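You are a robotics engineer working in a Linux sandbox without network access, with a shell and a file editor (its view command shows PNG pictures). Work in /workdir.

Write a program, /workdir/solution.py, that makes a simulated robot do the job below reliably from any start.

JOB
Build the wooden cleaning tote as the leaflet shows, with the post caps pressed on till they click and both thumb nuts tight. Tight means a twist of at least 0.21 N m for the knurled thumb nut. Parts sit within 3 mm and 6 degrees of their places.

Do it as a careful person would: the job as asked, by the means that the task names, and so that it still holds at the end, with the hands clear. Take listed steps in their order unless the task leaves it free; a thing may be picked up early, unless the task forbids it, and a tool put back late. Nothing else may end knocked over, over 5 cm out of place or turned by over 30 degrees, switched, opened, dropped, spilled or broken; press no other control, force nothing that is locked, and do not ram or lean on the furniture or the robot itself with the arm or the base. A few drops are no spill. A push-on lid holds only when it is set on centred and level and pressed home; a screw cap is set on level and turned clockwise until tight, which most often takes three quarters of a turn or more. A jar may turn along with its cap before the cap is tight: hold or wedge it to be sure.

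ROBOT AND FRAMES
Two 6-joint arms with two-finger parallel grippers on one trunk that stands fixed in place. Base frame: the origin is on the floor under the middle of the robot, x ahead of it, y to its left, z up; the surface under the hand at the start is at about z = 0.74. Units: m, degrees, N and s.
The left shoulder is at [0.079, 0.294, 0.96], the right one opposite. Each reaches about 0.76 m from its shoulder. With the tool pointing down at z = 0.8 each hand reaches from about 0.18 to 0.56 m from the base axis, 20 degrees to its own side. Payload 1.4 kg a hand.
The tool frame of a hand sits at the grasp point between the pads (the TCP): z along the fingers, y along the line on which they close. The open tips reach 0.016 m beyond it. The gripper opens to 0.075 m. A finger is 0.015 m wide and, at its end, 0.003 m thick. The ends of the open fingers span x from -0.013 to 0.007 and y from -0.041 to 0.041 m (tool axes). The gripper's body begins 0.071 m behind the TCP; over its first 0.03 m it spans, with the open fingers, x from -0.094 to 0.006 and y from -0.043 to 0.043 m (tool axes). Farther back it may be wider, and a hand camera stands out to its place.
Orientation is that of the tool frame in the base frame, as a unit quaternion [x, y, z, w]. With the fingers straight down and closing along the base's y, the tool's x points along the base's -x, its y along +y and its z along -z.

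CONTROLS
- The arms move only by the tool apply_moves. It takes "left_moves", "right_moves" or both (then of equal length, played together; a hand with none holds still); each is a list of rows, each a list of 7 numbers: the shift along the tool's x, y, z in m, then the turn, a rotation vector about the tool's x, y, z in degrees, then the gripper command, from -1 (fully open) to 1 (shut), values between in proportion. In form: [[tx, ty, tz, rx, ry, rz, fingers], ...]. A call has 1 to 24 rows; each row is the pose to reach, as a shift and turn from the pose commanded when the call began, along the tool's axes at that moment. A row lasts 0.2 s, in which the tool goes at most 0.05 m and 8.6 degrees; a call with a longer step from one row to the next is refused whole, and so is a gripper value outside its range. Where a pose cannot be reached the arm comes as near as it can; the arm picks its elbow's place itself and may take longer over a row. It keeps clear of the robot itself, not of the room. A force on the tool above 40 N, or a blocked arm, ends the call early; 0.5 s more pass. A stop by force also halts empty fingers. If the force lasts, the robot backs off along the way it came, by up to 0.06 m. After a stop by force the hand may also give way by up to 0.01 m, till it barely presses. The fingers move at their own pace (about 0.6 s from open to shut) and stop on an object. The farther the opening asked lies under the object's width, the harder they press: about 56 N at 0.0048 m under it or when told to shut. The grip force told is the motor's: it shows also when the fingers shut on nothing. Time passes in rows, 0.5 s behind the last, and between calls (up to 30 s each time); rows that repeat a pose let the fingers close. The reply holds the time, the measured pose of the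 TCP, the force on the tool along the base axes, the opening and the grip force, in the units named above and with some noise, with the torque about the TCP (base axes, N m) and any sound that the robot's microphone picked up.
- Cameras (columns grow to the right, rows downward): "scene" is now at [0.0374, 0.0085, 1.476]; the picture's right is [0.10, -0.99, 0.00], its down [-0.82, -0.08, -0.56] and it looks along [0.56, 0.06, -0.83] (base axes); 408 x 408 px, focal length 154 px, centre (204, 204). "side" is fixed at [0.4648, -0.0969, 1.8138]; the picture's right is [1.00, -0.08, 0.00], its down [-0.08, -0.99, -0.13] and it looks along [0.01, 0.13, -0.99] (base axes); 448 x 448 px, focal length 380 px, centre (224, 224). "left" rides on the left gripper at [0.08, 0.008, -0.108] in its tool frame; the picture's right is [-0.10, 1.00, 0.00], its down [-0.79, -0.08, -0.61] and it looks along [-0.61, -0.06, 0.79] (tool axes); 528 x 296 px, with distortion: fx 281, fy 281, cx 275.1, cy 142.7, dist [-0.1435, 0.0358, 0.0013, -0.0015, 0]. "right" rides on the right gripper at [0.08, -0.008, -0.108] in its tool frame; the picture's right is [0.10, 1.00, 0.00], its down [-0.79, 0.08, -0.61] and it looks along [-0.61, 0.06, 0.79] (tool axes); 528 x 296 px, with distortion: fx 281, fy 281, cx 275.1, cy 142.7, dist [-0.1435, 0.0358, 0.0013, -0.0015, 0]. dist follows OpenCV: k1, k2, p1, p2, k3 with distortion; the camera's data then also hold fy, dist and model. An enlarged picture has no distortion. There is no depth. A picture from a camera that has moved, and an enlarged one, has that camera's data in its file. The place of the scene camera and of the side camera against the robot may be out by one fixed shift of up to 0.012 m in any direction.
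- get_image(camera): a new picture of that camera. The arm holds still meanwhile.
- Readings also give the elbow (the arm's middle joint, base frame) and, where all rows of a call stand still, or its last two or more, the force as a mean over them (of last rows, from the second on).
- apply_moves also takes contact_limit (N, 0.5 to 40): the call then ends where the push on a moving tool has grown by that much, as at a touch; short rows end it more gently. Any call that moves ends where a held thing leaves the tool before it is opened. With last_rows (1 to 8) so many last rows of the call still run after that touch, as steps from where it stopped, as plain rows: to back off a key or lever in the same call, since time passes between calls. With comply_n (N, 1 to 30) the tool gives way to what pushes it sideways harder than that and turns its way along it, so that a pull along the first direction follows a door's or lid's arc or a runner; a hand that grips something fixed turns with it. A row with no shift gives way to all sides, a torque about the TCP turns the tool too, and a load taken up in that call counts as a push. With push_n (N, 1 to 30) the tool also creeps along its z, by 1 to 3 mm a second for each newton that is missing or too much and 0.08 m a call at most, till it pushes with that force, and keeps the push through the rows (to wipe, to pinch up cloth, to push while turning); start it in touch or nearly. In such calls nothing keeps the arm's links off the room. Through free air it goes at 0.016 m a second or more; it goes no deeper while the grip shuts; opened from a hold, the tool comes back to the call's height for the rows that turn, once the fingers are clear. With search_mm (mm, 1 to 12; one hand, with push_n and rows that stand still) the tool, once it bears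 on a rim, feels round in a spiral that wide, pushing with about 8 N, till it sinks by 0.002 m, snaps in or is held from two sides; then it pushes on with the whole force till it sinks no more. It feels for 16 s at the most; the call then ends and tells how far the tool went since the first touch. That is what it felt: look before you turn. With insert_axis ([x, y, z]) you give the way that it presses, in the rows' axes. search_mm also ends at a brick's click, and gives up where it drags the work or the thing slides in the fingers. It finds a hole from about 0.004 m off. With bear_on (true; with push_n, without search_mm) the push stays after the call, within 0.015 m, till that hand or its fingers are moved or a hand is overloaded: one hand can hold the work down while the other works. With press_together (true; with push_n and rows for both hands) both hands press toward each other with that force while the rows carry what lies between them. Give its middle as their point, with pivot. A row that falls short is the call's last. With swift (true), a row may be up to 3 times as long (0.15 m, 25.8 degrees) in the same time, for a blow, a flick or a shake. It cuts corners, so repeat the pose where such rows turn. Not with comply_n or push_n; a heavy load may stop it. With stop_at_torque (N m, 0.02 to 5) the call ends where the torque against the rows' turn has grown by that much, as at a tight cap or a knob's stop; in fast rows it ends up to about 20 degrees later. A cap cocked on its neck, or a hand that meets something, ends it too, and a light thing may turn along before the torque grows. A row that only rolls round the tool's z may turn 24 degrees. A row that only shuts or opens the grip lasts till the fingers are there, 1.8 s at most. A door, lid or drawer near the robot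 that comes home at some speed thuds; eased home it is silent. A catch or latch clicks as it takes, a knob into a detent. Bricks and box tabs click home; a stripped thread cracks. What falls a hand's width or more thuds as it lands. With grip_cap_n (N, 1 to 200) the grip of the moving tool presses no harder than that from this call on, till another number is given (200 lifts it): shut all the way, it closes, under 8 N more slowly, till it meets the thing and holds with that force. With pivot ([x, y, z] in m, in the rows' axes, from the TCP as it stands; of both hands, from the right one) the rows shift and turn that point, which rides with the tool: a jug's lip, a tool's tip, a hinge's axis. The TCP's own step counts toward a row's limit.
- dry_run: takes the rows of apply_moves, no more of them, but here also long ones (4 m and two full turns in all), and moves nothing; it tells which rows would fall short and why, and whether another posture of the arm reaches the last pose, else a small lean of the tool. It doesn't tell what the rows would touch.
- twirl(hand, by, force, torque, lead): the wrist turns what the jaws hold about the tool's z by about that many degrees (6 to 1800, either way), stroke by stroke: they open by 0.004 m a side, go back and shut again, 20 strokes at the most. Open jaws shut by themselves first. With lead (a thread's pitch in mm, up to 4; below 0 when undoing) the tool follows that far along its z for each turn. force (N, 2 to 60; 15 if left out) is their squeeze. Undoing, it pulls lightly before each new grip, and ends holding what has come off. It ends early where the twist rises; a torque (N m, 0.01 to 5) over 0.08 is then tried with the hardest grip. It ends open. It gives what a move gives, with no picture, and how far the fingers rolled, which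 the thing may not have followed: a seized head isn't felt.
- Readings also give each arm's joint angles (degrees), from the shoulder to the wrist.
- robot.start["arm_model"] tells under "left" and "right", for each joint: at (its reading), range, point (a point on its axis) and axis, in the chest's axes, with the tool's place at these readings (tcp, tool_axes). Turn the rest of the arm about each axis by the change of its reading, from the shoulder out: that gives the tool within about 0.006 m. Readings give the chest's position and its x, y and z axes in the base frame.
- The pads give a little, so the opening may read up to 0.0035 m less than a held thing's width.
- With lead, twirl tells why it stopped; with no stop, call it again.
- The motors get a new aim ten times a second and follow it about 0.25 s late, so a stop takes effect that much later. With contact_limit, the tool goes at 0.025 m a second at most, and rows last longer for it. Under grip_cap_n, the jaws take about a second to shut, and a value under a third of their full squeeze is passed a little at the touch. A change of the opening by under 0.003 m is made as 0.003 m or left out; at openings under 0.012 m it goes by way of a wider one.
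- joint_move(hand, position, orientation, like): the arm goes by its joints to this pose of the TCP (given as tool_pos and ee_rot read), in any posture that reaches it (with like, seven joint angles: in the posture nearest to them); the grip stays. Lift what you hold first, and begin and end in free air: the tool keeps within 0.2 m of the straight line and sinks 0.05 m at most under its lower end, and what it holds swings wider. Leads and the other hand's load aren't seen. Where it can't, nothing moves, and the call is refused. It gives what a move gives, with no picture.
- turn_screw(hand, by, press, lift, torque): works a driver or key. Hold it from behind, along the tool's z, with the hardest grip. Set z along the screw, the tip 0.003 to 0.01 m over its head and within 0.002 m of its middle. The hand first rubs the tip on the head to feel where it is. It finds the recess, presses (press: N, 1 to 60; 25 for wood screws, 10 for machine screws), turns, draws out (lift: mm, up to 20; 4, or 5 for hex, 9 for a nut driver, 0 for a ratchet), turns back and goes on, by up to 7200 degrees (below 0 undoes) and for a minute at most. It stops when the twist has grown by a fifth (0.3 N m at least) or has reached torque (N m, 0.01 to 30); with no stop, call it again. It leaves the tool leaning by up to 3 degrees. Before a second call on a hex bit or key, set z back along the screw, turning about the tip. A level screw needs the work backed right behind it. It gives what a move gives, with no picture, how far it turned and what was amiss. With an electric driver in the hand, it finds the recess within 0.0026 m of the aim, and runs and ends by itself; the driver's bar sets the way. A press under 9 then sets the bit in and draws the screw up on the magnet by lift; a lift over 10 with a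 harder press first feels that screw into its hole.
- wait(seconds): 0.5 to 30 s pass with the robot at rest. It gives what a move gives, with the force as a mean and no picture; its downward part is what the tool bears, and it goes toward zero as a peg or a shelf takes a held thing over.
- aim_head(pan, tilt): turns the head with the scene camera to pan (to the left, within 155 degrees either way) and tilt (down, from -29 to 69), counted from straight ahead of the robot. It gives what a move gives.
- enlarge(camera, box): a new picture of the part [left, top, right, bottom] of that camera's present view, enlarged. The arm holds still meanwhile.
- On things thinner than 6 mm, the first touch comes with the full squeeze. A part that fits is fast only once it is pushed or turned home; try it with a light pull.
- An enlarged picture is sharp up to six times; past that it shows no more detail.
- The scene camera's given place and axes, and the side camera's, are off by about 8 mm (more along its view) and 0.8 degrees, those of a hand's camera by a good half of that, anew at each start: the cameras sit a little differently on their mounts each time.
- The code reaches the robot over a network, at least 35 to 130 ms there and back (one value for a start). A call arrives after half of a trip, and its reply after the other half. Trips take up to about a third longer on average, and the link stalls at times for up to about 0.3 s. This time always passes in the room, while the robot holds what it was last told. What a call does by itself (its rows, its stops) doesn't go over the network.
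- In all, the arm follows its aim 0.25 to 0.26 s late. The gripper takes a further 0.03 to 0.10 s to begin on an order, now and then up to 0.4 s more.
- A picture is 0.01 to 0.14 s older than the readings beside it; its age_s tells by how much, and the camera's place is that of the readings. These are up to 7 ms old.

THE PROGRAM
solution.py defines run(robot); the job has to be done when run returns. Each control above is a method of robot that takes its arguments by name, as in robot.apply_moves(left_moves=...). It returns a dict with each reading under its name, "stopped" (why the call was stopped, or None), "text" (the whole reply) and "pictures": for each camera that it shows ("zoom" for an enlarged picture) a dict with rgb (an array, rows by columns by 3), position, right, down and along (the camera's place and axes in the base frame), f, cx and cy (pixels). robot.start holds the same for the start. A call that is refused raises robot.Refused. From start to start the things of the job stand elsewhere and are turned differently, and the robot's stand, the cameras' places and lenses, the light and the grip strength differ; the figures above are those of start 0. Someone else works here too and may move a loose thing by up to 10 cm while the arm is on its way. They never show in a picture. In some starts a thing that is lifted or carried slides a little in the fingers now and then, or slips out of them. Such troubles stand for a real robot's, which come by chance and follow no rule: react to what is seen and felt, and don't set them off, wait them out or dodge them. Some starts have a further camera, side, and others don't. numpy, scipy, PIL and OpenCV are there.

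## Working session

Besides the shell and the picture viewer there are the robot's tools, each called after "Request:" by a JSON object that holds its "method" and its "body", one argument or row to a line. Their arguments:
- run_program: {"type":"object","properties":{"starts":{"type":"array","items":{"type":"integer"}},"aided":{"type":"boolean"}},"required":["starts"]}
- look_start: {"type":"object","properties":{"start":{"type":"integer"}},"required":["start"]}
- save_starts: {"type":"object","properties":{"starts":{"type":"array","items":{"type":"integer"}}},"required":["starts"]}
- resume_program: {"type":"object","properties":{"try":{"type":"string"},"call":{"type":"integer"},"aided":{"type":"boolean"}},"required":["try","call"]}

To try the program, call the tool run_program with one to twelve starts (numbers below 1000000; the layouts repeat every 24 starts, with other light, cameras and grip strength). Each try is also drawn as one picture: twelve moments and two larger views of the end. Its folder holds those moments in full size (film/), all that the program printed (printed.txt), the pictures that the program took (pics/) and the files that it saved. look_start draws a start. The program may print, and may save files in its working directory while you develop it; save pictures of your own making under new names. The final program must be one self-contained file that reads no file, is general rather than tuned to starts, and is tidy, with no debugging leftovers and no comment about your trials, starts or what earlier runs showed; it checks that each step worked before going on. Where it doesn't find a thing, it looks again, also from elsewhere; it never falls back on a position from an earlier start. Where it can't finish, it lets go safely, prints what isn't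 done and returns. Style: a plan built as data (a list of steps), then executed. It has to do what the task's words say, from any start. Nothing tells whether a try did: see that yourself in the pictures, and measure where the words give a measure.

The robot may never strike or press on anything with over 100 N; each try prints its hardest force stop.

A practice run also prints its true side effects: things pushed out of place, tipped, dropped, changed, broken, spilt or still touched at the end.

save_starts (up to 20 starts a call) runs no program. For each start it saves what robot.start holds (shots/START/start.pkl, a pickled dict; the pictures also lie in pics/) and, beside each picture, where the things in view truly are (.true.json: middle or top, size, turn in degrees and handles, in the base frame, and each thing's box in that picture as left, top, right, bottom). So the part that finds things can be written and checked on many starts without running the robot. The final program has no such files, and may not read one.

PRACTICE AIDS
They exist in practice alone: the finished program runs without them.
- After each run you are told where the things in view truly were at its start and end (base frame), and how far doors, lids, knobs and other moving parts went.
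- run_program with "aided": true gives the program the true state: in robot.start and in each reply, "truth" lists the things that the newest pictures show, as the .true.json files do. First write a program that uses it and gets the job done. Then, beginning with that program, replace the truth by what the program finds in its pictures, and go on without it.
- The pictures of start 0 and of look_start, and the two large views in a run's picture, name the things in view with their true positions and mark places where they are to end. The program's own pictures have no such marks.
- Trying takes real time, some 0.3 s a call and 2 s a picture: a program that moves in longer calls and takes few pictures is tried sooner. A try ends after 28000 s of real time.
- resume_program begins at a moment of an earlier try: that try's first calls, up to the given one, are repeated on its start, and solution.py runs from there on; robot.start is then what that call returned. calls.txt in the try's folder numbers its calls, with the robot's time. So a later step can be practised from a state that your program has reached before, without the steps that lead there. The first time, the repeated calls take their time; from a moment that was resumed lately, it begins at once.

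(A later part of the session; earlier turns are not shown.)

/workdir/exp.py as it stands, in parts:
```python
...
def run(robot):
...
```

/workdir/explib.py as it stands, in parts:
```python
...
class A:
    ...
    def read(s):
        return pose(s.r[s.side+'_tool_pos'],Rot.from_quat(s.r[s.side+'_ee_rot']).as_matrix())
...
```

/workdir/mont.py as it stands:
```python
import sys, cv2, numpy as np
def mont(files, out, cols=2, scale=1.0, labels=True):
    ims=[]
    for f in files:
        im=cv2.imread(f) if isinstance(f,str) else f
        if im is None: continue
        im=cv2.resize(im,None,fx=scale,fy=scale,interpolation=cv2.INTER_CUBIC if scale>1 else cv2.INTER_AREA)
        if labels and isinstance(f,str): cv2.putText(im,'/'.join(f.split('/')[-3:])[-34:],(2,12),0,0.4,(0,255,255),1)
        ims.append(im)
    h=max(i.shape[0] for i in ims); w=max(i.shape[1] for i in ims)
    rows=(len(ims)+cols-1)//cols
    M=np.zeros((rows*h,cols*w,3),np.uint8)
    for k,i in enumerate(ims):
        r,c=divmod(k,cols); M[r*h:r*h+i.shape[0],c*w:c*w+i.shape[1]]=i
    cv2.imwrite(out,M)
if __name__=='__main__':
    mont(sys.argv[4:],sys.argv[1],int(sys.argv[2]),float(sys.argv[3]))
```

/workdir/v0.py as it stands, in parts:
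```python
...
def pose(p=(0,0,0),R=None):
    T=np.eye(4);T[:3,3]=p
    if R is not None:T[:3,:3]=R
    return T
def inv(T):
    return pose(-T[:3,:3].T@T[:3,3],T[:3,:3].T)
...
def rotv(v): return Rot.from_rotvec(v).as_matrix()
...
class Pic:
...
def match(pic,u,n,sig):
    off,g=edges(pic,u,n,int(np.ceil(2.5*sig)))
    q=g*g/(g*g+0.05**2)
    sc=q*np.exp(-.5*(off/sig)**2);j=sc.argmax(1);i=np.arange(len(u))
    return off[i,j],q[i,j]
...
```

View /workdir/tmp/m.png

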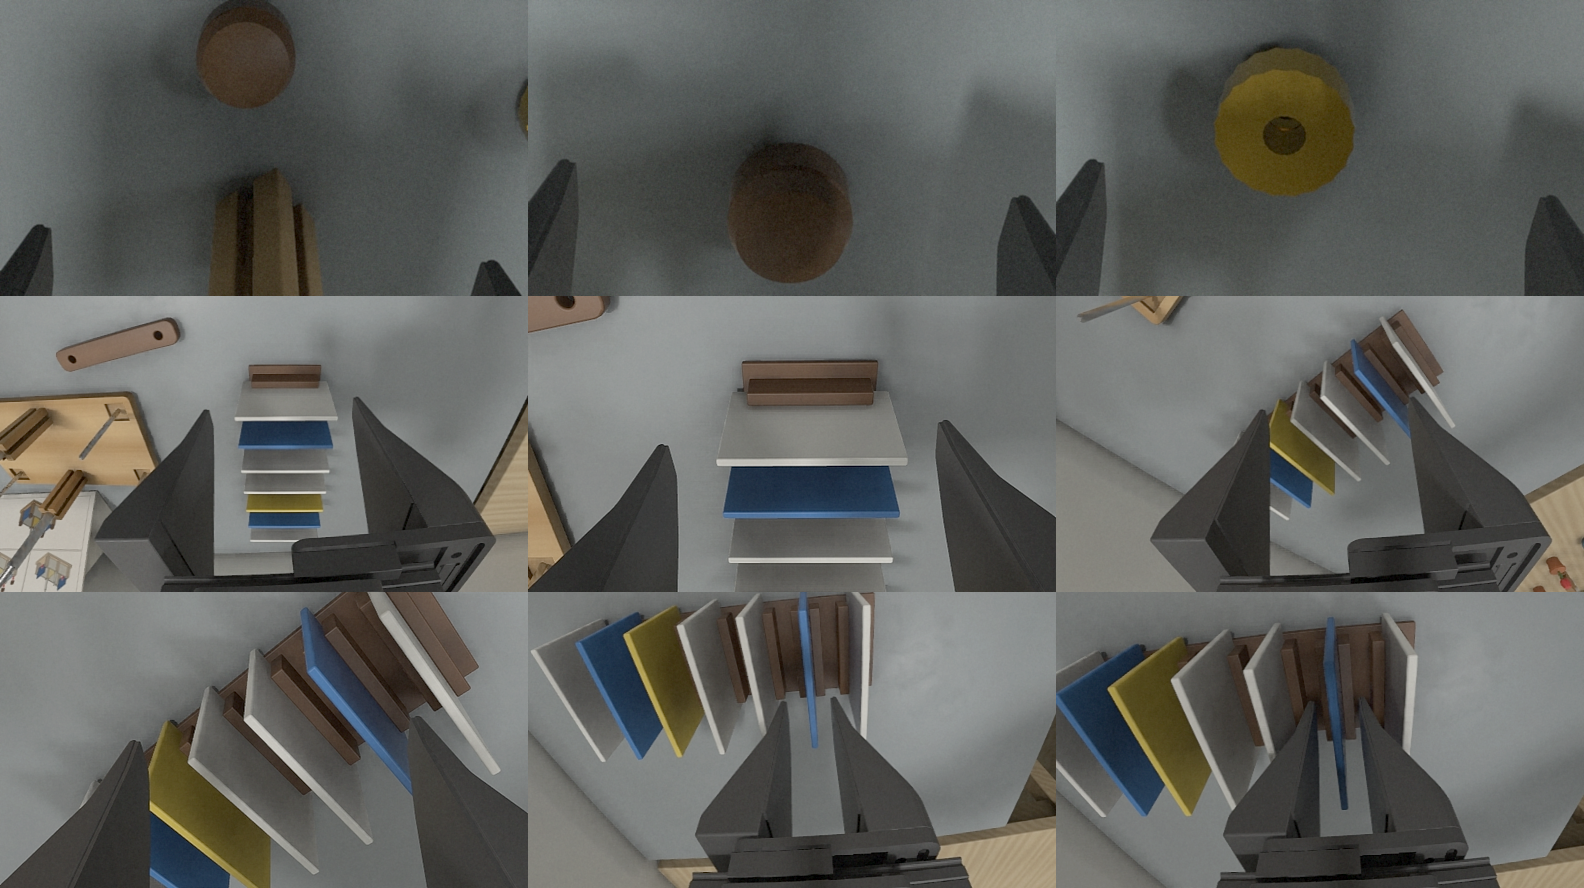

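```bash
cd /workdir && mkdir -p src && cat > tmp/k1.py <<'E'
import pickle,glob,numpy as np,sys
sys.path.insert(0,'.')
from v0 import *
from scipy.optimize import least_squares
np.set_printoptions(precision=4,suppress=True,linewidth=200)
S=pickle.load(open('shots/3/start.pkl','rb'));print(S['arm_model']['left']);print(S['arm_model']['right']['range'],S['arm_model']['right']['axis'])
D=[];Ms=[]
for d in sorted(glob.glob('runs/007_*')):
    for e in pickle.load(open(d+'/log.pkl','rb')):
        if e['name'][0]=='c':
            s=e['cam'];r=e['read'];T=pose(r[s+'_tool_pos'],Rot.from_quat(r[s+'_ee_rot']).as_matrix())
            D.append((s,np.radians(np.array(r[s+'_joint angles'])[[0,1,3,4,5,6]]),T,e['cmd'],np.array(r['chest position']),Pic(e['pic']).T,d))
pickle.dump(D,open('tmp/reads.pkl','wb'))
def R(ax,a): return pose((0,0,0),rotv(np.eye(3)[ax]*a))
def fk(q,s,p):
    g=1 if s=='left' else -1
    return pose((p[0],g*p[1],p[2]))@R(2,-g*q[0])@pose((p[3],0,0))@R(1,q[1])@pose((0,0,p[4]))@R(1,q[2])@pose((-p[5],0,p[6]))@R(1,q[3])@pose((0,0,p[7]))@R(0,SG[s][0]*(q[4]-np.pi/2))@R(2,SG[s][1]*q[5])@pose((p[8],p[10],p[9]))
p0=np.array([.06,.3,.96,.02,.264,.06,.245,.074,.044,.1663,0])
import itertools
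SG={}
for s in('left','right'):
    best=[]
    for sg in itertools.product((1,-1),repeat=2):
        SG[s]=sg;best.append((sum(np.abs(fk(q,s,p0)-T).sum() for a,q,T,*_ in D if a==s),sg))
    SG[s]=min(best)[1]
print(SG)
f=lambda p:np.concatenate([(fk(q,s,p)-T)[:3,3] for s,q,T,*_ in D])
r=least_squares(f,p0);print(r.x,r.fun.std()*1e3)
for s in('left','right'):
    M=np.array([inv(T)@C for a,q,T,_,_,C,_ in D if a==s]);print(M.mean(0)[:3],M.std(0).max())
print(np.array([d[4] for d in D]).std(0),np.array([d[4] for d in D]).mean(0))
E
python3 tmp/k1.py
```

```text
{'at': [32.19, 17.66, 0.0, 86.77, 75.45, 90.17, 31.95], 'range': [[-148.0, 173.0], [-88.0, 118.0], [0.0, 0.0], [2.0, 175.0], [-88.0, 88.0], [2.0, 178.0], [-118.0, 118.0]], 'point': [[0.06, 0.3, -0.0409], [0.0769, 0.2893, 0.0], [0.0769, 0.2893, 0.0], [0.1447, 0.2467, 0.2516], [0.3581, 0.1123, 0.2486], [0.3917, 0.0912, 0.1747], [0.3584, 0.1123, 0.1393]], 'axis': [[0.0, 0.0, -1.0], [0.5327, 0.8463, 0.0], [0.0, 0.0, 0.0], [0.5327, 0.8463, 0.0], [0.5327, 0.8463, 0.0], [0.8463, -0.5327, 0.0022], [-0.0034, -0.0014, 1.0]], 'slides': [False, False, False, False, False, False, False], 'tcp': [0.3149, 0.1127, 0.0082], 'tool_axes': [[-1.0, 0.0041, -0.0034], [0.0041, 1.0, 0.0014], [0.0034, 0.0014, -1.0]]}
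[[-148.0, 173.0], [-88.0, 118.0], [0.0, 0.0], [2.0, 175.0], [-88.0, 88.0], [2.0, 178.0], [-118.0, 118.0]] [[0.0, 0.0, 1.0], [0.6249, 0.7807, 0.0], [0.0, 0.0, 0.0], [0.6249, 0.7807, 0.0], [0.6249, 0.7807, 0.0], [-0.7806, 0.6249, -0.0126], [-0.0025, -0.0233, -0.9997]]
{'left': (-1, -1), 'right': (1, 1)}
[ 0.06    0.3     0.9602  0.02    0.2639  0.0597  0.2451  0.0738  0.044   0.1663 -0.    ] 0.21778409164981977
[[-0.0973 -0.7869 -0.6094  0.08  ]
 [ 0.9953 -0.0767 -0.0599  0.0078]
 [ 0.0004 -0.6123  0.7906 -0.1076]] 0.0013004700119248816
[[ 0.0975 -0.7874 -0.6087  0.0799]
 [ 0.9952  0.0772  0.0596 -0.0079]
 [ 0.0001 -0.6116  0.7912 -0.1077]] 0.0014497068426813672
[0.0001 0.0001 0.0001] [ 0.   -0.    0.96]
```

```bash
cd /workdir && cat > src/00_head.py <<'E'
"""Builds the wooden cleaning tote with a two-armed robot.

The cameras feed one Kalman filter that holds the arms' joint errors, the
cameras' mounts and the pose of every part; it is corrected by fitting edge
models to the pictures.  The job is a list of steps (PLAN) that run() executes.
Units are metres and radians unless a name says otherwise.
"""
import itertools
from collections import namedtuple

import cv2
import numpy as np
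from scipy.spatial.transform import Rotation

MM = 1e-3
DEG = np.pi / 180
TABLE_Z = 0.74
UP = np.array([0.0, 0.0, 1.0])


class Trouble(Exception):
    """An attempt did not work out; the step may be tried again."""


# ---------------------------------------------------------------- geometry

def pose(p=(0, 0, 0), rot=None):
    T = np.eye(4)
    T[:3, 3] = p
    if rot is not None:
        T[:3, :3] = rot
    return T


def shift(x=0.0, y=0.0, z=0.0):
    """A translation; arrays give a stack of them."""
    p = np.stack(np.broadcast_arrays(x, y, z), -1)
    T = np.tile(np.eye(4), p.shape[:-1] + (1, 1))
    T[..., :3, 3] = p
    return T


def turn(axis, angle):
    """A rotation about the x, y or z axis; an array gives a stack of them."""
    i, j = {"x": (1, 2), "y": (2, 0), "z": (0, 1)}[axis]
    T = np.tile(np.eye(4), np.shape(angle) + (1, 1))
    T[..., i, i] = T[..., j, j] = np.cos(angle)
    T[..., j, i] = np.sin(angle)
    T[..., i, j] = -np.sin(angle)
    return T


def inverse(T):
    out = np.zeros_like(T)
    out[..., :3, :3] = np.swapaxes(T[..., :3, :3], -1, -2)
    out[..., :3, 3] = -(out[..., :3, :3] @ T[..., :3, 3:])[..., 0]
    out[..., 3, 3] = 1
    return out


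def apply(T, points):
    return points @ np.swapaxes(T[..., :3, :3], -1, -2) + (T[:3, 3] if T.ndim == 2 else T[..., None, :3, 3])


def from_twist(v):
    """The pose for a shift and a rotation vector."""
    return pose(v[:3], Rotation.from_rotvec(v[3:]).as_matrix())


def to_twist(T):
    return np.r_[T[:3, 3], Rotation.from_matrix(T[:3, :3]).as_rotvec()]


def adjoint(T):
    """Carries a small twist from the axes of T into those of its parent."""
    A = np.zeros((6, 6))
    A[:3, :3] = A[3:, 3:] = T[:3, :3]
    A[:3, 3:] = np.cross(T[:3, 3], T[:3, :3].T).T
    return A


def heading(T):
    return np.arctan2(T[..., 1, 0], T[..., 0, 0])


def wrap(angle, period=2 * np.pi):
    return (angle + period / 2) % period - period / 2


def norm(v):
    return np.linalg.norm(v, axis=-1)


def spread(mm, deg):
    """The covariance of a pose from its deviations along and about x, y and z."""
    return np.diag(np.r_[np.broadcast_to(mm, 3) * MM, np.broadcast_to(deg, 3) * DEG] ** 2)


E
cat > src/10_kin.py <<'E'
# -------------------------------------------------------------- kinematics

SIDES = {"left": 1, "right": -1}
UPPER_ARM, FOREARM, ELBOW_OFFSET, WRIST = 0.264, 0.245, 0.06, 0.0738
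TOOL = shift(0.044, 0, 0.1663)
JOINT_AXES = "zyyyxz"
JOINT_LOW = np.array([-125, -45, 5, -87, -70, -115]) * DEG
JOINT_HIGH = np.array([125, 100, 170, 87, 70, 115]) * DEG


def chain(side, q):
    """The frames of the six joints and of the tool, for one posture or many."""
    links = (shift(0.06, 0.3 * SIDES[side], 0.96), shift(0.02), shift(z=UPPER_ARM),
             shift(-ELBOW_OFFSET, 0, FOREARM), shift(z=WRIST), np.eye(4))
    frames, T = [], np.eye(4)
    for k, (link, axis) in enumerate(zip(links, JOINT_AXES)):
        T = T @ link @ turn(axis, q[..., k])
        frames.append(T)
    return frames + [T @ TOOL]


def forward(side, q):
    return chain(side, q)[-1]


def backward(side, T):
    """The elbow-up posture for tool poses T; not a number where out of reach."""
    w = (T @ inverse(TOOL))[..., :3, 3] - (0.06, 0.3 * SIDES[side], 0.96)
    q1 = np.arctan2(w[..., 1], w[..., 0])
    local = turn("z", -q1) @ T
    pitch = np.arctan2(local[..., 0, 2], local[..., 2, 2]) % (2 * np.pi)
    q5 = -np.arcsin(np.clip(local[..., 1, 2], -1, 1))
    q6 = np.arctan2(local[..., 1, 0], local[..., 1, 1])
    r = norm(w[..., :2]) - 0.02 - WRIST * np.sin(pitch)
    z = w[..., 2] - WRIST * np.cos(pitch)
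    lower = np.hypot(FOREARM, ELBOW_OFFSET)
    cosine = (r * r + z * z - UPPER_ARM ** 2 - lower ** 2) / (2 * UPPER_ARM * lower)
    bend = np.arccos(np.where(np.abs(cosine) < 1, cosine, np.nan))
    q2 = np.arctan2(r, z) - np.arctan2(lower * np.sin(bend), UPPER_ARM + lower * np.cos(bend))
    q3 = bend + np.arctan2(ELBOW_OFFSET, FOREARM)
    return np.stack([q1, q2, q3, pitch - q2 - q3, q5, q6], -1)


def joint_twists(side, q):
    """The twist of the tool, in its own axes, for a turn of each joint."""
    frames = chain(side, q)
    back = inverse(frames[-1])
    return np.stack([adjoint(back @ F)[:, 3 + "xyz".index(a)] for F, a in zip(frames, JOINT_AXES)], 1)


def pointing(p, yaw, tilt=0.0):
    """A tool pose at p: fingers down and leaning by tilt towards yaw, the camera behind them."""
    p = np.asarray(p)
    return shift(p[..., 0], p[..., 1], p[..., 2]) @ turn("z", yaw) @ turn("y", np.pi - np.asarray(tilt))


E
cat > tmp/k2.py <<'E'
exec(open('src/00_head.py').read()+open('src/10_kin.py').read())
import pickle
np.set_printoptions(precision=2,suppress=True,linewidth=200)
D=pickle.load(open('tmp/reads.pkl','rb'))
q=np.random.uniform(-.5,.5,(1000,6))+[0,.3,1.6,1.1,0,0];print(np.abs(backward('left',forward('left',q))-q).max())
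E=[];prev=None
for s,qr,T,C,_,_,d in D:
    q=backward(s,T);qc=backward(s,C)
    if prev is not None and prev[0]==(s,d): E.append((s=='left',q-prev[1],q-qc,q,d))
    prev=((s,d),q)
print(np.degrees(q),np.degrees(qr))
dq=np.degrees([e[1] for e in E]);er=np.degrees([e[2] for e in E]);Q=np.array([e[3] for e in E])
for j in range(6):
    a=dq[:,j]>3;b=dq[:,j]<-3
    print(j,'up',np.percentile(er[a,j],[5,25,50,75,95]),'down',np.percentile(er[b,j],[5,25,50,75,95]))
for d in sorted({e[4] for e in E})[:6]:
  for s in(0,1):
    k=[i for i,e in enumerate(E) if e[4]==d and e[0]==s];print(d,s,np.median(-er[k]*np.sign(dq[k]),0),np.mean(er[k],0))
E
python3 tmp/k2.py
```

```text
2.886579864025407e-15
[ 28.13   8.01  99.08  68.74 -23.1  -11.92] [ 28.1   8.   99.1  68.8  66.9 -11.9]
0 up [-0.4  -0.23 -0.12 -0.03  0.07] down [-0.09  0.04  0.13  0.23  0.37]
1 up [-0.71 -0.47 -0.24 -0.03  0.14] down [-0.08  0.15  0.31  0.42  0.64]
2 up [-0.68 -0.38 -0.18  0.05  0.38] down [-0.59 -0.06  0.28  0.5   0.98]
3 up [-0.85 -0.48 -0.33 -0.1   0.21] down [-0.32 -0.01  0.14  0.32  0.65]
4 up [-0.61 -0.42 -0.28 -0.09  0.06] down [0.   0.13 0.22 0.36 0.46]
5 up [-0.54 -0.38 -0.26 -0.16  0.04] down [-0.1   0.09  0.18  0.32  0.51]
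runs/007_start0 0 [0.13 0.28 0.07 0.34 0.38 0.32] [ 0.01 -0.05  0.31 -0.16  0.03 -0.11]
runs/007_start0 1 [0.03 0.29 0.38 0.3  0.32 0.31] [-0.03  0.08 -0.1   0.05 -0.07  0.01]
runs/007_start10 0 [0.07 0.35 0.12 0.17 0.3  0.21] [ 0.    0.07  0.11 -0.26  0.08 -0.09]
runs/007_start10 1 [0.08 0.27 0.17 0.31 0.26 0.16] [ 0.02 -0.15  0.3  -0.05  0.02 -0.04]
runs/007_start11 0 [0.24 0.32 0.49 0.48 0.13 0.27] [-0.08 -0.26  0.53 -0.5   0.07  0.01]
runs/007_start11 1 [0.15 0.41 0.33 0.44 0.36 0.22] [-0.03  0.04  0.07 -0.12 -0.07 -0.04]
runs/007_start2 0 [0.07 0.33 0.41 0.18 0.1  0.24] [ 0.03  0.02  0.13 -0.02  0.1  -0.03]
runs/007_start2 1 [0.08 0.36 0.27 0.35 0.29 0.21] [-0.03  0.07  0.06 -0.04 -0.04 -0.11]
runs/007_start3 0 [ 0.17  0.13 -0.05  0.11  0.14  0.15] [ 0.05  0.15 -0.06 -0.01 -0.03 -0.12]
runs/007_start3 1 [0.13 0.17 0.23 0.38 0.18 0.15] [ 0.12 -0.08  0.16 -0.16  0.11  0.03]
runs/007_start4 0 [0.2  0.17 0.26 0.27 0.27 0.4 ] [ 0.08  0.08 -0.03 -0.11 -0.04 -0.  ]
runs/007_start4 1 [ 0.13  0.06 -0.1   0.08  0.35  0.1 ] [-0.07 -0.17  0.15 -0.04 -0.08  0.  ]
```

```bash
cd /workdir && cat > src/20_shapes.py <<'E'
# ------------------------------------------------------------------ shapes

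class Shape:
    """Edges to look for, and the boxes and tubes that hide them.  Sizes are given in mm."""

    def __init__(self, colour=None, core=()):
        self.colour = colour
        self.core = np.reshape(core, (-1, 3)) * MM
        self.points, self.tangents = np.zeros((0, 3)), np.zeros((0, 3))
        self.boxes, self.tubes = np.zeros((0, 2, 3)), np.zeros((0, 5))
        self.outlined = []

    def path(self, corners, closed=False):
        corners = np.array(corners, float)
        for a, b in zip(corners, np.roll(corners, -1, 0) if closed else corners[1:]):
            length = norm(b - a)
            n = max(1, round(length))
            self.points = np.vstack([self.points, (a + np.outer(np.arange(n) + 0.5, b - a) / n) * MM])
            self.tangents = np.vstack([self.tangents, np.tile((b - a) / length, (n, 1))])

    def level(self, outline, *heights):
        for z in heights:
            self.path([(x, y, z) for x, y in outline], closed=True)

    def ring(self, r, *heights, at=(0, 0)):
        t = np.linspace(0, 2 * np.pi, round(6 * r) + 6, endpoint=False)
        self.level(np.c_[np.cos(t), np.sin(t)] * r * (1 + t[1] ** 2 / 8) + at, *heights)

    def solid(self, x, y, z):
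        self.boxes = np.vstack([self.boxes, [np.sort([x, y, z]).T * MM]])

    def block(self, x, y, z):
        outline = [(x[0], y[0]), (x[1], y[0]), (x[1], y[1]), (x[0], y[1])]
        self.level(outline, *z)
        for corner in outline:
            self.path([(*corner, h) for h in z])
        self.solid(x, y, z)

    def tube(self, r, z, at=(0, 0), outlined=True):
        self.tubes = np.vstack([self.tubes, np.array([*at, r, *z]) * MM])
        if outlined:
            self.outlined.append(self.tubes[-1])

    def plate(self, x, y, r, z):
        """A board with round corners."""
        t = np.linspace(0, np.pi / 2, 7)
        signs = ((1, 1), (-1, 1), (-1, -1), (1, -1))
        self.level([(i * (x - r) + r * np.cos(a + k * np.pi / 2), j * (y - r) + r * np.sin(a + k * np.pi / 2))
                    for k, (i, j) in enumerate(signs) for a in t], *z)
        self.solid((r - x, x - r), (-y, y), z)
        self.solid((-x, x), (r - y, y - r), z)

    def post(self, z, at=(0, 0)):
        quarter = np.array([(7, 3), (12, 3), (12, 12), (3, 12), (3, 7)])
        outline = np.vstack([quarter @ np.linalg.matrix_power([[0, 1], [-1, 0]], k) for k in range(4)])
        self.level(outline + at, *z)
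        for corner in outline[np.abs(outline).max(1) == 12] + at:
            self.path([(*corner, h) for h in z])
        self.solid(np.add((-7, 7), at[0]), np.add((-7, 7), at[1]), z)
        for i, j in itertools.product((1, -1), repeat=2):
            self.solid(np.array((3, 12)) * i + at[0], np.array((3, 12)) * j + at[1], z)

    def edges(self, eye):
        """Points and tangents of the edges, with the outlines of tubes as seen from eye."""
        points, tangents = [self.points], [self.tangents]
        for x, y, r, z0, z1 in self.outlined:
            towards = np.arctan2(eye[1] - y, eye[0] - x)
            aside = np.arccos(r / max(r, np.hypot(eye[1] - y, eye[0] - x)))
            z = np.arange(z0 + MM / 2, z1, MM)
            for a in (towards - aside, towards + aside):
                points.append(np.stack(np.broadcast_arrays(x + r * np.cos(a), y + r * np.sin(a), z), 1))
                tangents.append(np.tile(UP, (len(z), 1)))
        return np.vstack(points), np.vstack(tangents)

    def hides(self, points, eye, grown=-0.1 * MM):
        """Which of the points cannot be seen from eye."""
        ray = eye - points
        ray[np.abs(ray) < 1e-9] = 1e-9
        a = (self.boxes[:, None, 0] - grown - points) / ray
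        b = (self.boxes[:, None, 1] + grown - points) / ray
        enter, leave = [np.minimum(a, b).max(2)], [np.maximum(a, b).min(2)]
        flat = (ray[:, :2] ** 2).sum(1)
        for x, y, r, z0, z1 in self.tubes:
            off = points[:, :2] - (x, y)
            mid = -(off * ray[:, :2]).sum(1) / flat
            half = np.sqrt(np.maximum(mid ** 2 - ((off ** 2).sum(1) - (r + grown) ** 2) / flat, 0))
            a, b = (z0 - grown - points[:, 2]) / ray[:, 2], (z1 + grown - points[:, 2]) / ray[:, 2]
            enter.append(np.maximum(mid - half, np.minimum(a, b)))
            leave.append(np.minimum(mid + half, np.maximum(a, b)))
        enter, leave = np.vstack(enter), np.vstack(leave)
        return ((leave > np.maximum(enter, 0)) & (enter < 1)).any(0)


CORNERS = [(i * 110, j * 55) for i in (1, -1) for j in (1, -1)]
MIDDLES = [(0, 55), (0, -55)]


def base_shape():
    s = Shape("wood", [(x, y, 13) for x in (-80, -40, 40, 80) for y in (-60, -20, 20, 60)])
    s.plate(132, 77, 7, (0, 13))
    for at in CORNERS:
        s.level(np.array([(13, 13), (-13, 13), (-13, -13), (13, -13)]) + at, 13)
        s.tube(3, (13, 94), at)
        s.ring(3, 94, at=at)
    for at in MIDDLES:
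        s.post((13, 88), at)
        s.tube(6, (88, 164), at)
        s.tube(4, (164, 189), at)
        s.ring(6, 88, 164, at=at)
        s.ring(4, 189, at=at)
    return s


def post_shape():
    s = Shape("wood", [(0, 0, z) for z in range(-35, 40, 7)])
    s.post((-40, 40))
    s.ring(4, -40, 40)
    return s


def panel_shape(colour):
    s = Shape(colour, [(x, 0, z) for x in (-36, -18, 0, 18, 36) for z in (-20, 0, 20, 32)])
    s.block((-47.5, 47.5), (-2, 2), (-37, 37))
    return s


def cap_shape():
    s = Shape("brown", list(itertools.product((-6, 0, 6), (-6, 0, 6), (0,))))
    s.tube(14, (-11, 7))
    s.ring(14, -11, 7)
    return s


def nut_shape():
    s = Shape("yellow", list(itertools.product((-8, 8), (-8, 0, 8), (-2, 4))))
    s.tube(15, (-7, 7))
    s.ring(15, -7, 7)
    s.ring(4.5, -7, 7)
    return s


def bar_shape():
    s = Shape("brown", [(x, y, 0) for x in (-66, -42, -20, 0, 20, 42, 66) for y in (-6, 6)])
    s.plate(74, 13, 7, (-7, 7))
    for x in (-55, 55):
        s.ring(5, -7, 7, at=(x, 0))
    return s


RACK_SLOTS = np.arange(-3, 4) * 34


def rack_shape(filled):
    """The rack with a panel in each of the given slots."""
    s = Shape()
    s.block((-40, 40), (-124, 124), (0, 6))
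    for y in RACK_SLOTS:
        for side in (1, -1):
            s.block((-33, 33), (y + side * 3, y + side * 8), (6, 26))
    for y in filled:
        s.block((-47.5, 47.5), (y - 2, y + 2), (6, 80))
    return s


FINGER_BACK = np.array([(6.85, 0, 14.4), (7, 2.7, 15.6), (7.25, 7.67, -12.7), (7.3, 21.1, -44.9)])
FINGER_FRONT = np.array([(6.85, 0, 14.4), (-3.3, 0, 14.4), (-15.9, 0, 1.35), (-22.7, 0.5, -6.1), (-38, 1.5, -23.15)])
FINGER_ROOT = np.array([(20, 0, -68), (20, 24, -68), (-60, 0, -50), (-60, 24, -60)])


def finger_points(points, gap):
    """The same points on both fingers, in mm."""
    return [(points + (0, gap / MM / 2, 0)) * (1, side, 1) for side in (1, -1)]


def fingers_shape(gap):
    s = Shape()
    for outline in finger_points(FINGER_BACK, gap) + finger_points(FINGER_FRONT, gap):
        s.path(outline)
    return s


E
cat > src/30_vision.py <<'E'
# ------------------------------------------------------------------ vision

HUES = {"wood": (0.80, 0.08), "brown": (0.65, -0.06), "yellow": (1.15, 0.35),
        "blue": (-0.85, 0.05), "white": (0.08, 0.02)}
RANDOM = np.random.default_rng(0)


def orthonormal(rot):
    u, _, v = np.linalg.svd(rot)
    return u @ v


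def camera_pose(data):
    return pose(data["position"], orthonormal(np.array([data["right"], data["down"], data["along"]]).T))


def sample(image, u):
    u = u.astype(np.float32)
    return cv2.remap(image, u[..., 0], u[..., 1], cv2.INTER_LINEAR, borderMode=cv2.BORDER_REPLICATE)


class Picture:
    """One picture with its lens, the camera's frame and a mask of what the hand covers."""

    def __init__(self, data, camera):
        self.camera, self.f, self.dist = camera, data["f"], data.get("dist")
        self.centre = np.array([data["cx"], data["cy"]]) - 0.5
        self.rgb = cv2.GaussianBlur(data["rgb"].astype(np.float32), (0, 0), 0.7)
        self.size = np.array(self.rgb.shape[1::-1])
        self.covered = np.zeros(self.rgb.shape[:2], np.uint8)
        light = self.rgb.mean(2) + 25
        self.slopes = [cv2.Sobel(self.rgb, -1, dx, 1 - dx) / (8 * light[..., None]) for dx in (1, 0)]
        self.faint = max(0.035, 4 * np.median(norm(self.slopes[0][::3, ::3])))
        self.maps = {}

    def project(self, points):
        x, y = np.moveaxis(points[..., :2] / np.maximum(points[..., 2:], 1e-3), -1, 0)
        if self.dist is not None:
            k1, k2, p1, p2, _ = self.dist
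            r = np.minimum(x * x + y * y, 2.5)
            g = 1 + k1 * r + k2 * r * r
            x, y = x * g + 2 * p1 * x * y + p2 * (r + 2 * x * x), y * g + p1 * (r + 2 * y * y) + 2 * p2 * x * y
        return np.stack([x, y], -1) * self.f + self.centre

    def rays(self, u):
        xy = (u - self.centre) / self.f
        if self.dist is not None:
            xy = cv2.undistortPoints(xy[:, None], np.eye(3), np.array(self.dist))[:, 0]
        return np.c_[xy, np.ones(len(xy))]

    def shows(self, points):
        u = self.project(points)
        ok = (points[:, 2] > 0.02) & (u > 2).all(1) & (u < self.size - 3).all(1)
        ok[ok] = self.covered[tuple(u[ok].round().astype(int).T[::-1])] == 0
        return ok

    def cover(self, points):
        hull = cv2.convexHull(self.project(points).round().astype(np.int32))
        cv2.fillConvexPoly(self.covered, hull, 1)
        cv2.polylines(self.covered, [hull], True, 1, round(self.f / 90))

    def hues(self):
        """Two colour values for each pixel that are zero on the grey table."""
        if "hues" not in self.maps:
            r, g, b = np.moveaxis(np.log(cv2.GaussianBlur(self.rgb, (0, 0), 1) + 6), 2, 0)
            hues = np.dstack([r - b, g - (r + b) / 2])
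            some = hues[::4, ::4][self.rgb[::4, ::4].mean(2) > 50]
            self.maps["hues"] = hues - np.median(some[np.abs(some[:, 0] + 0.05) < 0.4], 0)
        return self.maps["hues"]

    def edge_map(self, level):
        """Edge strength in eight directions, pooled over cells of 2 ** level pixels."""
        if 0 not in self.maps:
            gx, gy = self.slopes
            xx, yy, xy = (gx * gx).sum(2), (gy * gy).sum(2), (gx * gy).sum(2)
            angle = np.arctan2(2 * xy, xx - yy) / 2
            strength = (xx + yy) / (xx + yy + self.faint ** 2)
            self.maps[0] = np.array([np.where(self.covered, 0.2, strength * np.maximum(
                np.cos(2 * angle - k * np.pi / 4), 0) ** 2) * 255 for k in range(8)], np.uint8)
        if level not in self.maps:
            cell = 2 ** level
            self.maps[level] = np.array([cv2.GaussianBlur(cv2.dilate(m, np.ones((cell + 1,) * 2))[::cell, ::cell],
                                                          (0, 0), 0.7) for m in self.maps[0]])
        return self.maps[level]

    def nearest_edges(self, u, normals, reach):
        """For each point the way to the best edge along its normal, and that edge's strength."""
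        steps = np.arange(-np.ceil(2.5 * reach) - 1, np.ceil(2.5 * reach) + 1.1, 0.5)
        lines = u[:, None] + steps[:, None] * normals[:, None]
        along = normals[:, None, ::-1] * (1.2, -1.2)
        profile = sum(sample(self.rgb, lines + k * along) for k in (-1, 0, 1)) / 3
        slope = norm(profile[:, 2:] - profile[:, :-2])
        a, b, c = slope[:, :-2], slope[:, 1:-1], slope[:, 2:]
        peak = (b > a) & (b >= c)
        offset = steps[2:-2] + 0.25 * peak * (a - c) / np.minimum(a - 2 * b + c, -1e-9)
        contrast = peak * b / (profile[:, 2:-2].mean(2) + 25)
        strength = contrast ** 2 / (contrast ** 2 + self.faint ** 2)
        best = np.arange(len(u)), (strength * np.exp(-0.5 * (offset / reach) ** 2)).argmax(1)
        return offset[best], strength[best]


Match = namedtuple("Match", "T information score evidence")


class Fit:
    """Fits a shape to a picture, given its expected pose T in the camera and the covariance of that."""

    def __init__(self, picture, shape, T, cov, others=()):
        self.picture, self.shape, self.T, self.cov, self.others = picture, shape, T, cov, others
        self.weight = np.linalg.inv(cov)

    def unhidden(self, T, points):
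        seen = apply(T, points)
        ok = self.picture.shows(seen)
        for shape, where in self.others:
            back = inverse(where)
            ok[ok] = ~shape.hides(apply(back, seen[ok]), back[:3, 3], 0.4 * MM)
        return ok

    def visible(self, T, most):
        eye = inverse(T)[:3, 3]
        points, tangents = self.shape.edges(eye)
        stride = max(1, int(len(points) / (4 * most)), int(2 * norm(eye) / self.picture.f / MM))
        points, tangents = points[::stride], tangents[::stride]
        ok = ~self.shape.hides(points, eye)
        ok[ok] = self.unhidden(T, points[ok])
        keep = np.flatnonzero(ok)[::max(1, round(ok.sum() / most))]
        return points[keep], tangents[keep], ok.sum() * stride * MM * self.picture.f / norm(eye)

    def linearise(self, T, points, tangents):
        """Pixels, their normals, and how they move with a twist of the shape."""
        moves = [np.broadcast_to(e, points.shape) for e in np.eye(3)] + [np.cross(e, points) for e in np.eye(3)]
        u = self.picture.project(apply(T, points))
        change = (self.picture.project(apply(T, points + 1e-6 * np.array(moves + [tangents]))) - u) / 1e-6
        normals = change[6, :, ::-1] * (-1, 1) / (norm(change[6])[:, None] + 1e-9)
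        return u, normals, np.moveaxis(change[:6], 0, -1)

    def search(self, count=600):
        """Likely twists from the expected pose, best first, found by annealed sampling."""
        points, tangents, _ = self.visible(self.T, 160)
        if len(points) < 12:
            return [], 0
        u, normals, flow = self.linearise(self.T, points, tangents)
        bins = np.round(np.arctan2(normals[:, 1], normals[:, 0]) * 8 / np.pi).astype(int) % 8
        stiffness = np.einsum("nij,nik->jk", flow, flow) / len(u)
        top = int(np.clip(np.log2(np.sqrt(np.trace(stiffness @ self.cov)) / 2), 0, 4))
        twists, cov = np.zeros((1, 6)), self.cov * 1.5
        for level in (top, *range(top, -1, -1), 0):
            fresh = RANDOM.normal(size=(count, 6)) @ np.linalg.cholesky(cov).T
            twists = np.vstack([twists, twists[RANDOM.integers(len(twists), size=count)] + fresh])
            maps = self.picture.edge_map(level)
            cells = ((u + (twists @ flow.reshape(-1, 6).T).reshape(len(twists), -1, 2)) / 2 ** level + 0.5).astype(int)
            rows, columns = (np.clip(cells[..., k], 0, maps.shape[2 - k] - 1) for k in (1, 0))
            scores = maps[bins, rows, columns].mean(1) / 255 - 0.002 * ((twists @ self.weight) * twists).sum(1)
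            apart = twists @ np.linalg.cholesky(stiffness + 1e-6 * np.eye(6)) / 2 ** level
            ranked, best = np.argsort(-scores)[:200], []
            while len(ranked) and len(best) < 12:
                best.append(ranked[0])
                ranked = ranked[norm(apart[ranked] - apart[ranked[0]]) > 1.5]
            twists, cov = twists[best], np.linalg.inv(self.weight + stiffness / 4 ** level)
        return twists, scores[best[0]]

    def refine(self, twist, reaches=(2.5, 2, 1.5, 1.2, 1, 1)):
        T = self.T @ from_twist(twist)
        for k, reach in enumerate(reaches):
            if k % 3 == 0:
                points, tangents, length = self.visible(T, 500)
                if len(points) < 12:
                    return None
            u, normals, flow = self.linearise(T, points, tangents)
            slope = np.einsum("ni,nij->nj", normals, flow)
            offset, strength = self.picture.nearest_edges(u, normals, reach)
            twist, step = to_twist(inverse(self.T) @ T), np.zeros(6)
            for _ in range(3):
                w = strength / (1 + ((offset - slope @ step) / (0.6 * reach)) ** 2) ** 2
                w *= min(length / 3, 80) / len(w) / 0.4 ** 2
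                information = slope.T @ (slope * w[:, None])
                step = np.linalg.solve(information + self.weight, slope.T @ (w * offset) - self.weight @ twist)
            T = T @ from_twist(step)
        score = (strength * np.exp(-0.5 * ((offset - slope @ step) / 0.7) ** 2)).mean()
        return Match(T, information, score, (score - 0.3) * length)

    def best(self, twists=None):
        twists = self.search()[0] if twists is None else twists
        matches = [m for m in map(self.refine, twists[:3]) if m]
        return max(matches, key=lambda m: m.evidence - 2 * self.surprise(m), default=None)

    def surprise(self, match):
        twist = to_twist(inverse(self.T) @ match.T)
        return twist @ self.weight @ twist

    def colour(self, T):
        """The name of the colour that the picture has within the shape."""
        core = self.shape.core[self.unhidden(T, self.shape.core)]
        if not len(core):
            return None
        hue = np.median(sample(self.picture.hues(), self.picture.project(apply(T, core))[None])[0], 0)
        return colour_name(hue)


def colour_name(hue):
    return min(HUES, key=lambda name: norm((hue - HUES[name]) * (1, 3)))


E
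cat > src/35_filter.py <<'E'
# ------------------------------------------------------------------ filter

class Belief:
    """The joint covariance of everything that is estimated."""

    def __init__(self):
        self.cov, self.members = np.zeros((0, 0)), []

    def add(self, member, cov):
        n = len(self.cov)
        self.members.append(member)
        self.cov = np.pad(self.cov, (0, len(cov)))
        self.cov[n:, n:] = cov
        return slice(n, n + len(cov))

    def reset(self, at, cov):
        self.cov[at] = self.cov[:, at] = 0
        self.cov[at, at] = cov

    def relative(self, frame, other):
        """The pose of frame in other, its covariance, and its derivative by the estimated values."""
        (T, J), (U, K) = frame.locate(), other.locate()
        slope = adjoint(inverse(T)) @ (J - K)
        return inverse(U) @ T, slope @ self.cov @ slope.T + spread(0.05, 0.03), slope

    def update(self, frame, camera, match):
        """Takes in a fitted pose of frame in camera."""
        T, cov, slope = self.relative(frame, camera)
        weight = np.linalg.inv(cov)
        gain = self.cov @ slope.T @ weight
        goal = T @ from_twist(slope @ gain @ to_twist(inverse(T) @ match.T))
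        for target in (match.T, goal, goal):
            change = gain @ to_twist(inverse(inverse(camera.world()) @ frame.world()) @ target)
            for member in self.members:
                member.correct(change[member.at])
        self.cov -= gain @ (cov - np.linalg.inv(weight + match.information)) @ gain.T
        self.cov = (self.cov + self.cov.T) / 2


class Frame:
    """An estimated pose T in a parent frame."""

    def __init__(self, belief, parent, T, cov):
        self.belief, self.parent, self.T = belief, parent, T
        self.at = belief.add(self, cov)

    def attach(self, parent, T, cov):
        self.parent, self.T = parent, T
        self.belief.reset(self.at, cov)

    def loosen(self, cov):
        self.belief.cov[self.at, self.at] += cov

    def correct(self, change):
        if change.any():
            self.T = self.T @ from_twist(change)

    def world(self):
        return self.parent.world() @ self.T if self.parent else self.T

    def locate(self):
        T, J = self.parent.locate() if self.parent else (np.eye(4), np.zeros((6, len(self.belief.cov))))
        J[:, self.at] += adjoint(T @ self.T)
        return T @ self.T, J


class Tool:
    """The true tool frame: the joints as read, plus their offsets, sag and play."""

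    OFFSET, SAG, PLAY = 2.0 * DEG, 1.0 * DEG, 0.2 * DEG

    def __init__(self, belief, side, q):
        self.belief, self.side, self.q = belief, side, q
        self.errors = np.zeros(15)
        self.at = belief.add(self, np.diag(np.repeat([self.PLAY, self.OFFSET, self.SAG], [6, 6, 3]) ** 2))

    def influence(self, q):
        """How the estimated values add to the joint angles at posture q."""
        frames = chain(self.side, q)
        out = [norm(F[:2, 3] - frames[0][:2, 3]) for F in frames]
        hand = (out[4] + out[6]) / 2
        loads = [(out[2] + out[3] + hand) / 3 - out[1], (out[3] + hand) / 2 - out[2], hand - out[3]]
        sag = np.zeros((6, 3))
        sag[[1, 2, 3], [0, 1, 2]] = np.divide(loads, (0.25, 0.25, 0.1))
        return np.hstack([np.eye(6), np.eye(6), sag])

    def true(self, q):
        return q + self.influence(q) @ self.errors

    def as_read(self, q_true):
        q = q_true
        for _ in range(3):
            q = q + q_true - self.true(q)
        return q

    def moved(self, q):
        """Takes a new reading; the play of each joint is forgotten as it turns."""
        keep = np.exp(-np.abs(q - self.q) / (10 * DEG))
        play = slice(self.at.start, self.at.start + 6)
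        cov = self.belief.cov
        cov[play] *= keep[:, None]
        cov[:, play] *= keep
        cov[play, play] += np.diag(self.PLAY ** 2 * (1 - keep ** 2) + np.minimum(np.abs(q - self.q), 0.1 * DEG) ** 2)
        self.errors[:6] *= keep
        self.q = q

    def correct(self, change):
        self.errors += change

    def world(self):
        return forward(self.side, self.true(self.q))

    def locate(self):
        q = self.true(self.q)
        T, J = forward(self.side, q), np.zeros((6, len(self.belief.cov)))
        J[:, self.at] = adjoint(T) @ joint_twists(self.side, q) @ self.influence(self.q)
        return T, J


E
cat > dev.py <<'E'
import glob,pickle,sys,time
exec(''.join(open(f).read() for f in sorted(glob.glob('/workdir/src/[0-3]*.py'))))
np.set_printoptions(precision=2,suppress=True,linewidth=200)
from mont import mont
def overlay(pic,items,scale=2,gamma=.7):
    im=cv2.resize((255*(np.clip(pic.rgb[:,:,::-1],0,255)/255.)**gamma).astype(np.uint8),None,fx=scale,fy=scale,interpolation=cv2.INTER_CUBIC)
    for k,(shape,T) in enumerate(items):
        f=Fit(pic,shape,T,np.eye(6),[x for j,x in enumerate(items) if j!=k]);X=f.visible(T,1500)[0]
        for u in ((pic.project(apply(T,X))+.5)*scale).astype(int): im[u[1],u[0]]=(0,255,0)
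    return im
def M0(side):
    g=SIDES[side];return pose((.08,.0079*g,-.1077),orthonormal(np.array([[-.0974*g,-.7871,-.609],[.9953,-.077*g,-.0597*g],[0,-.612,.7909]])))
def hide_hand(pic,gap):
    back=inverse(pic.camera.T)
    for tip,root in zip(finger_points(np.vstack([FINGER_BACK[:3],FINGER_FRONT[:4]]),gap),finger_points(np.vstack([FINGER_BACK[2:],FINGER_FRONT[3:],FINGER_ROOT,[(7,0,-13)]]),gap)):
        pic.cover(apply(back,tip*MM));pic.cover(apply(back,root*MM))
    pic.cover(apply(back,np.array([(x,y,z) for x,z in((-60,-25),(-40,-100)) for y in(-100,100)])*MM))
E
cat > tmp/t1.py <<'E'
exec(open('dev.py').read())
BASE=base_shape();SIGHT=[]
for d in sorted(glob.glob('runs/007_*')):
    L=pickle.load(open(d+'/log.pkl','rb'));B=Belief();t0=time.time()
    tb=[t for e in L for t in (e['truth'] or []) if t['name']=='tote base'][0]
    if d.endswith('t0'):print(tb)
    base=Frame(B,None,shift(*tb['centre'][:2],.74)@turn('z',tb['yaw_deg']*DEG if 'yaw_deg' in tb else 0),spread((.5,.5,.2),(.01,.01,.3)))
    break
E
python3 tmp/t1.py
```

```text
{'name': 'tote base', 'centre': [0.555, 0.201, 0.834], 'size': [0.264, 0.154, 0.189], 'yaw': 174.0, 'tilt': 0, 'foot_top_z': [0.74, 0.929]}
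```

```bash
cd /workdir && cat > tmp/t1.py <<'E'
exec(open('dev.py').read())
BASE=base_shape();SIGHT=[]
for d in sorted(glob.glob('runs/007_*')):
    L=pickle.load(open(d+'/log.pkl','rb'));B=Belief();t0=time.time()
    tb=[t for e in L for t in (e['truth'] or []) if t['name']=='tote base'][0]
    base=Frame(B,None,shift(*tb['centre'][:2],.74)@turn('z',tb['yaw']*DEG),spread((.5,.5,.2),(.01,.01,.4)))
    for s in SIDES:
        tool=Tool(B,s,np.zeros(6));cam=Frame(B,tool,M0(s),spread((3,3,5.5),.3));fs=[];sc=[];inn=[]
        for e in L:
            if e['cam']!=s: continue
            pic=Picture(e['pic'],cam);gap=e['read'][s+'_finger_gap']
            tool.moved(backward(s,camera_pose(e['pic'])@inverse(M0(s))))
            if e['name'][0]=='f':
                if e['name'][-1]=='z' or gap>.07:
                    T,cov,_=B.relative(tool,cam);m=Fit(pic,fingers_shape(gap),T,cov).best();B.update(tool,cam,m);fs.append(m.score)
            else:
                hide_hand(pic,gap)
                T,cov,_=B.relative(base,cam);f=Fit(pic,BASE,T,cov);m=f.best()
                sc.append(m.score)
                if m.score>.45:
                    w=tool.world();B.update(base,cam,m);inn.append(norm(to_twist(inverse(w)@tool.world())[:3])*1e3)
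                    SIGHT.append(dict(d=d,s=s,q=tool.q,T=m.T,H=m.information,M=cam.T,base=base.T,score=m.score,name=e['name']))
                else: cv2.imwrite('tmp/bad.png',overlay(pic,[(BASE,m.T)]));inn.append(-1)
        print(d[8:],s[0],np.array(fs),(to_twist(inverse(M0(s))@cam.T)[:3]*1e3).round(1),np.array(sc),np.array(inn).round(1),'%.1fs'%(time.time()-t0))
pickle.dump(SIGHT,open('tmp/sight.pkl','wb'))
E
OMP_NUM_THREADS=1 python3 tmp/t1.py
```

```text
_start0 l [0.92 0.95 0.91] [-0.9 -2.3  4.7] [0.71 0.75 0.69 0.74 0.8  0.72 0.74 0.71] [6.3 6.4 4.5 1.5 4.  3.9 1.  1.9] 1.6s
_start0 r [0.94 0.96 0.97] [-0.1  0.4 -6.5] [0.7  0.67 0.73 0.64 0.72 0.69 0.67 0.64] [7.  1.6 3.9 2.7 0.8 1.8 1.2 1.1] 3.1s
_start10 l [0.97 0.95 0.89] [-4.3 -0.9 -7.3] [0.79 0.84 0.82 0.79 0.74 0.84 0.79 0.84] [2.3 1.6 1.4 1.  3.7 1.3 1.9 2. ] 1.6s
_start10 r [0.89 0.96 0.97] [-5.3 -0.8 -1.4] [0.81 0.78 0.79 0.8  0.73 0.78 0.79 0.78] [13.   5.8  0.8  2.4  4.2  3.   3.5  0.4] 3.4s
_start11 l [0.87 0.95 0.97] [ 1.8 -2.7  3.7] [0.76 0.69 0.73 0.72 0.74 0.83 0.72 0.71] [6.1 7.3 6.5 8.8 4.  0.8 1.  2.3] 1.7s
_start11 r [0.89 0.91 0.95] [ 2.5 -1.2  3.2] [0.8  0.79 0.8  0.81 0.78 0.74 0.81 0.78] [2.7 2.2 2.6 1.7 3.3 1.3 3.6 3.1] 3.3s
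_start2 l [0.93 0.96 0.97] [ -3.1  -1.1 -10. ] [0.78 0.77 0.75 0.81 0.81 0.76 0.77 0.77] [5.1 5.1 0.9 2.2 0.9 1.1 3.4 3.4] 1.7s
_start2 r [0.96 0.97 0.95] [ 3.5 -3.3  3.5] [0.69 0.7  0.78 0.65 0.74 0.7  0.68 0.7 ] [3.  0.8 1.7 1.5 4.6 2.  1.2 0.9] 2.7s
_start3 l [0.92 0.92 0.95] [-0.5 -0.4 -4.6] [0.71 0.78 0.75 0.72 0.69 0.78 0.68 0.72] [5.4 4.9 1.4 1.  1.7 2.5 2.7 3.7] 1.0s
_start3 r [0.86 0.95 0.97] [-0.3 -4.5 -4.3] [0.8  0.83 0.83 0.81 0.81 0.83 0.8  0.79] [3.9 2.2 1.2 2.1 1.8 1.6 1.8 2.6] 2.1s
_start4 l [0.86 0.94 0.97] [ 1.2 -1.6  6. ] [0.72 0.69 0.79 0.69 0.66 0.75 0.74 0.69] [6.1 1.  1.1 0.8 2.1 1.3 1.9 0.7] 1.4s
_start4 r [0.91 0.97 0.97] [-0.3  2.4 -5.2] [0.82 0.77 0.84 0.71 0.74 0.76 0.76 0.72] [15.4  6.6  3.7  4.8  2.5  0.9  4.1  2.3] 2.9s
_start5 l [0.9  0.92 0.94] [-0.3 -0.6  1.8] [0.75 0.79 0.79 0.8  0.77 0.72 0.78 0.8 ] [3.3 1.8 2.  3.4 0.2 2.6 0.3 1.8] 1.1s
_start5 r [0.96 0.98 0.96] [ 5.2  3.3 -4.1] [0.75 0.73 0.77 0.72 0.8  0.75 0.72 0.77] [2.6 2.3 1.7 0.7 2.4 1.5 1.2 0.4] 2.0s
_start6 l [0.89 0.92 0.94] [ 1.2  0.6 -2.2] [0.73 0.65 0.75 0.7  0.72 0.73 0.71 0.76] [3.2 0.5 3.2 4.  1.1 3.1 0.9 1.3] 1.0s
_start6 r [0.83 0.96 0.88] [-2.9  5.2  3.4] [0.67 0.7  0.7  0.75 0.64 0.63 0.64 0.62] [11.9  0.7  3.2  1.1  2.8  3.4  3.5  5.1] 2.0s
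_start7 l [0.93 0.95 0.94] [-1.1 -1.1 -9.7] [0.84 0.78 0.82 0.79 0.87 0.82 0.86 0.82] [4.4 3.4 1.  4.6 4.5 1.3 0.9 1.2] 1.0s
_start7 r [0.94 0.94 0.97] [ 1.  -1.4 -1.1] [0.72 0.73 0.74 0.76 0.7  0.73 0.79 0.75] [3.1 2.2 2.8 1.1 0.8 5.3 2.4 1. ] 1.9s
_start8 l [0.94 0.96 0.9 ] [-3.6  0.5 -2.5] [0.69 0.68 0.72 0.67 0.69 0.74 0.63 0.71] [2.1 1.9 9.5 1.2 1.1 1.5 4.3 1.2] 1.1s
_start8 r [0.89 0.94 0.94] [-2.3 -0.2 -6.5] [0.7  0.74 0.76 0.66 0.74 0.76 0.66 0.69] [16.7  4.1  2.6  1.   1.7  3.2  3.3  0.4] 2.3s
_start9 l [0.87 0.96 0.97] [5.3 1.9 5.2] [0.82 0.76 0.8  0.77 0.8  0.78 0.8  0.8 ] [4.4 3.1 1.3 0.9 0.1 2.  2.6 1.5] 1.1s
_start9 r [0.73 0.96 0.96] [-3.4 -3.9 -6.8] [0.75 0.76 0.71 0.7  0.72 0.8  0.76 0.71] [18.1  8.3  1.7  1.3  3.4  1.   1.4  2.1] 2.1s
```

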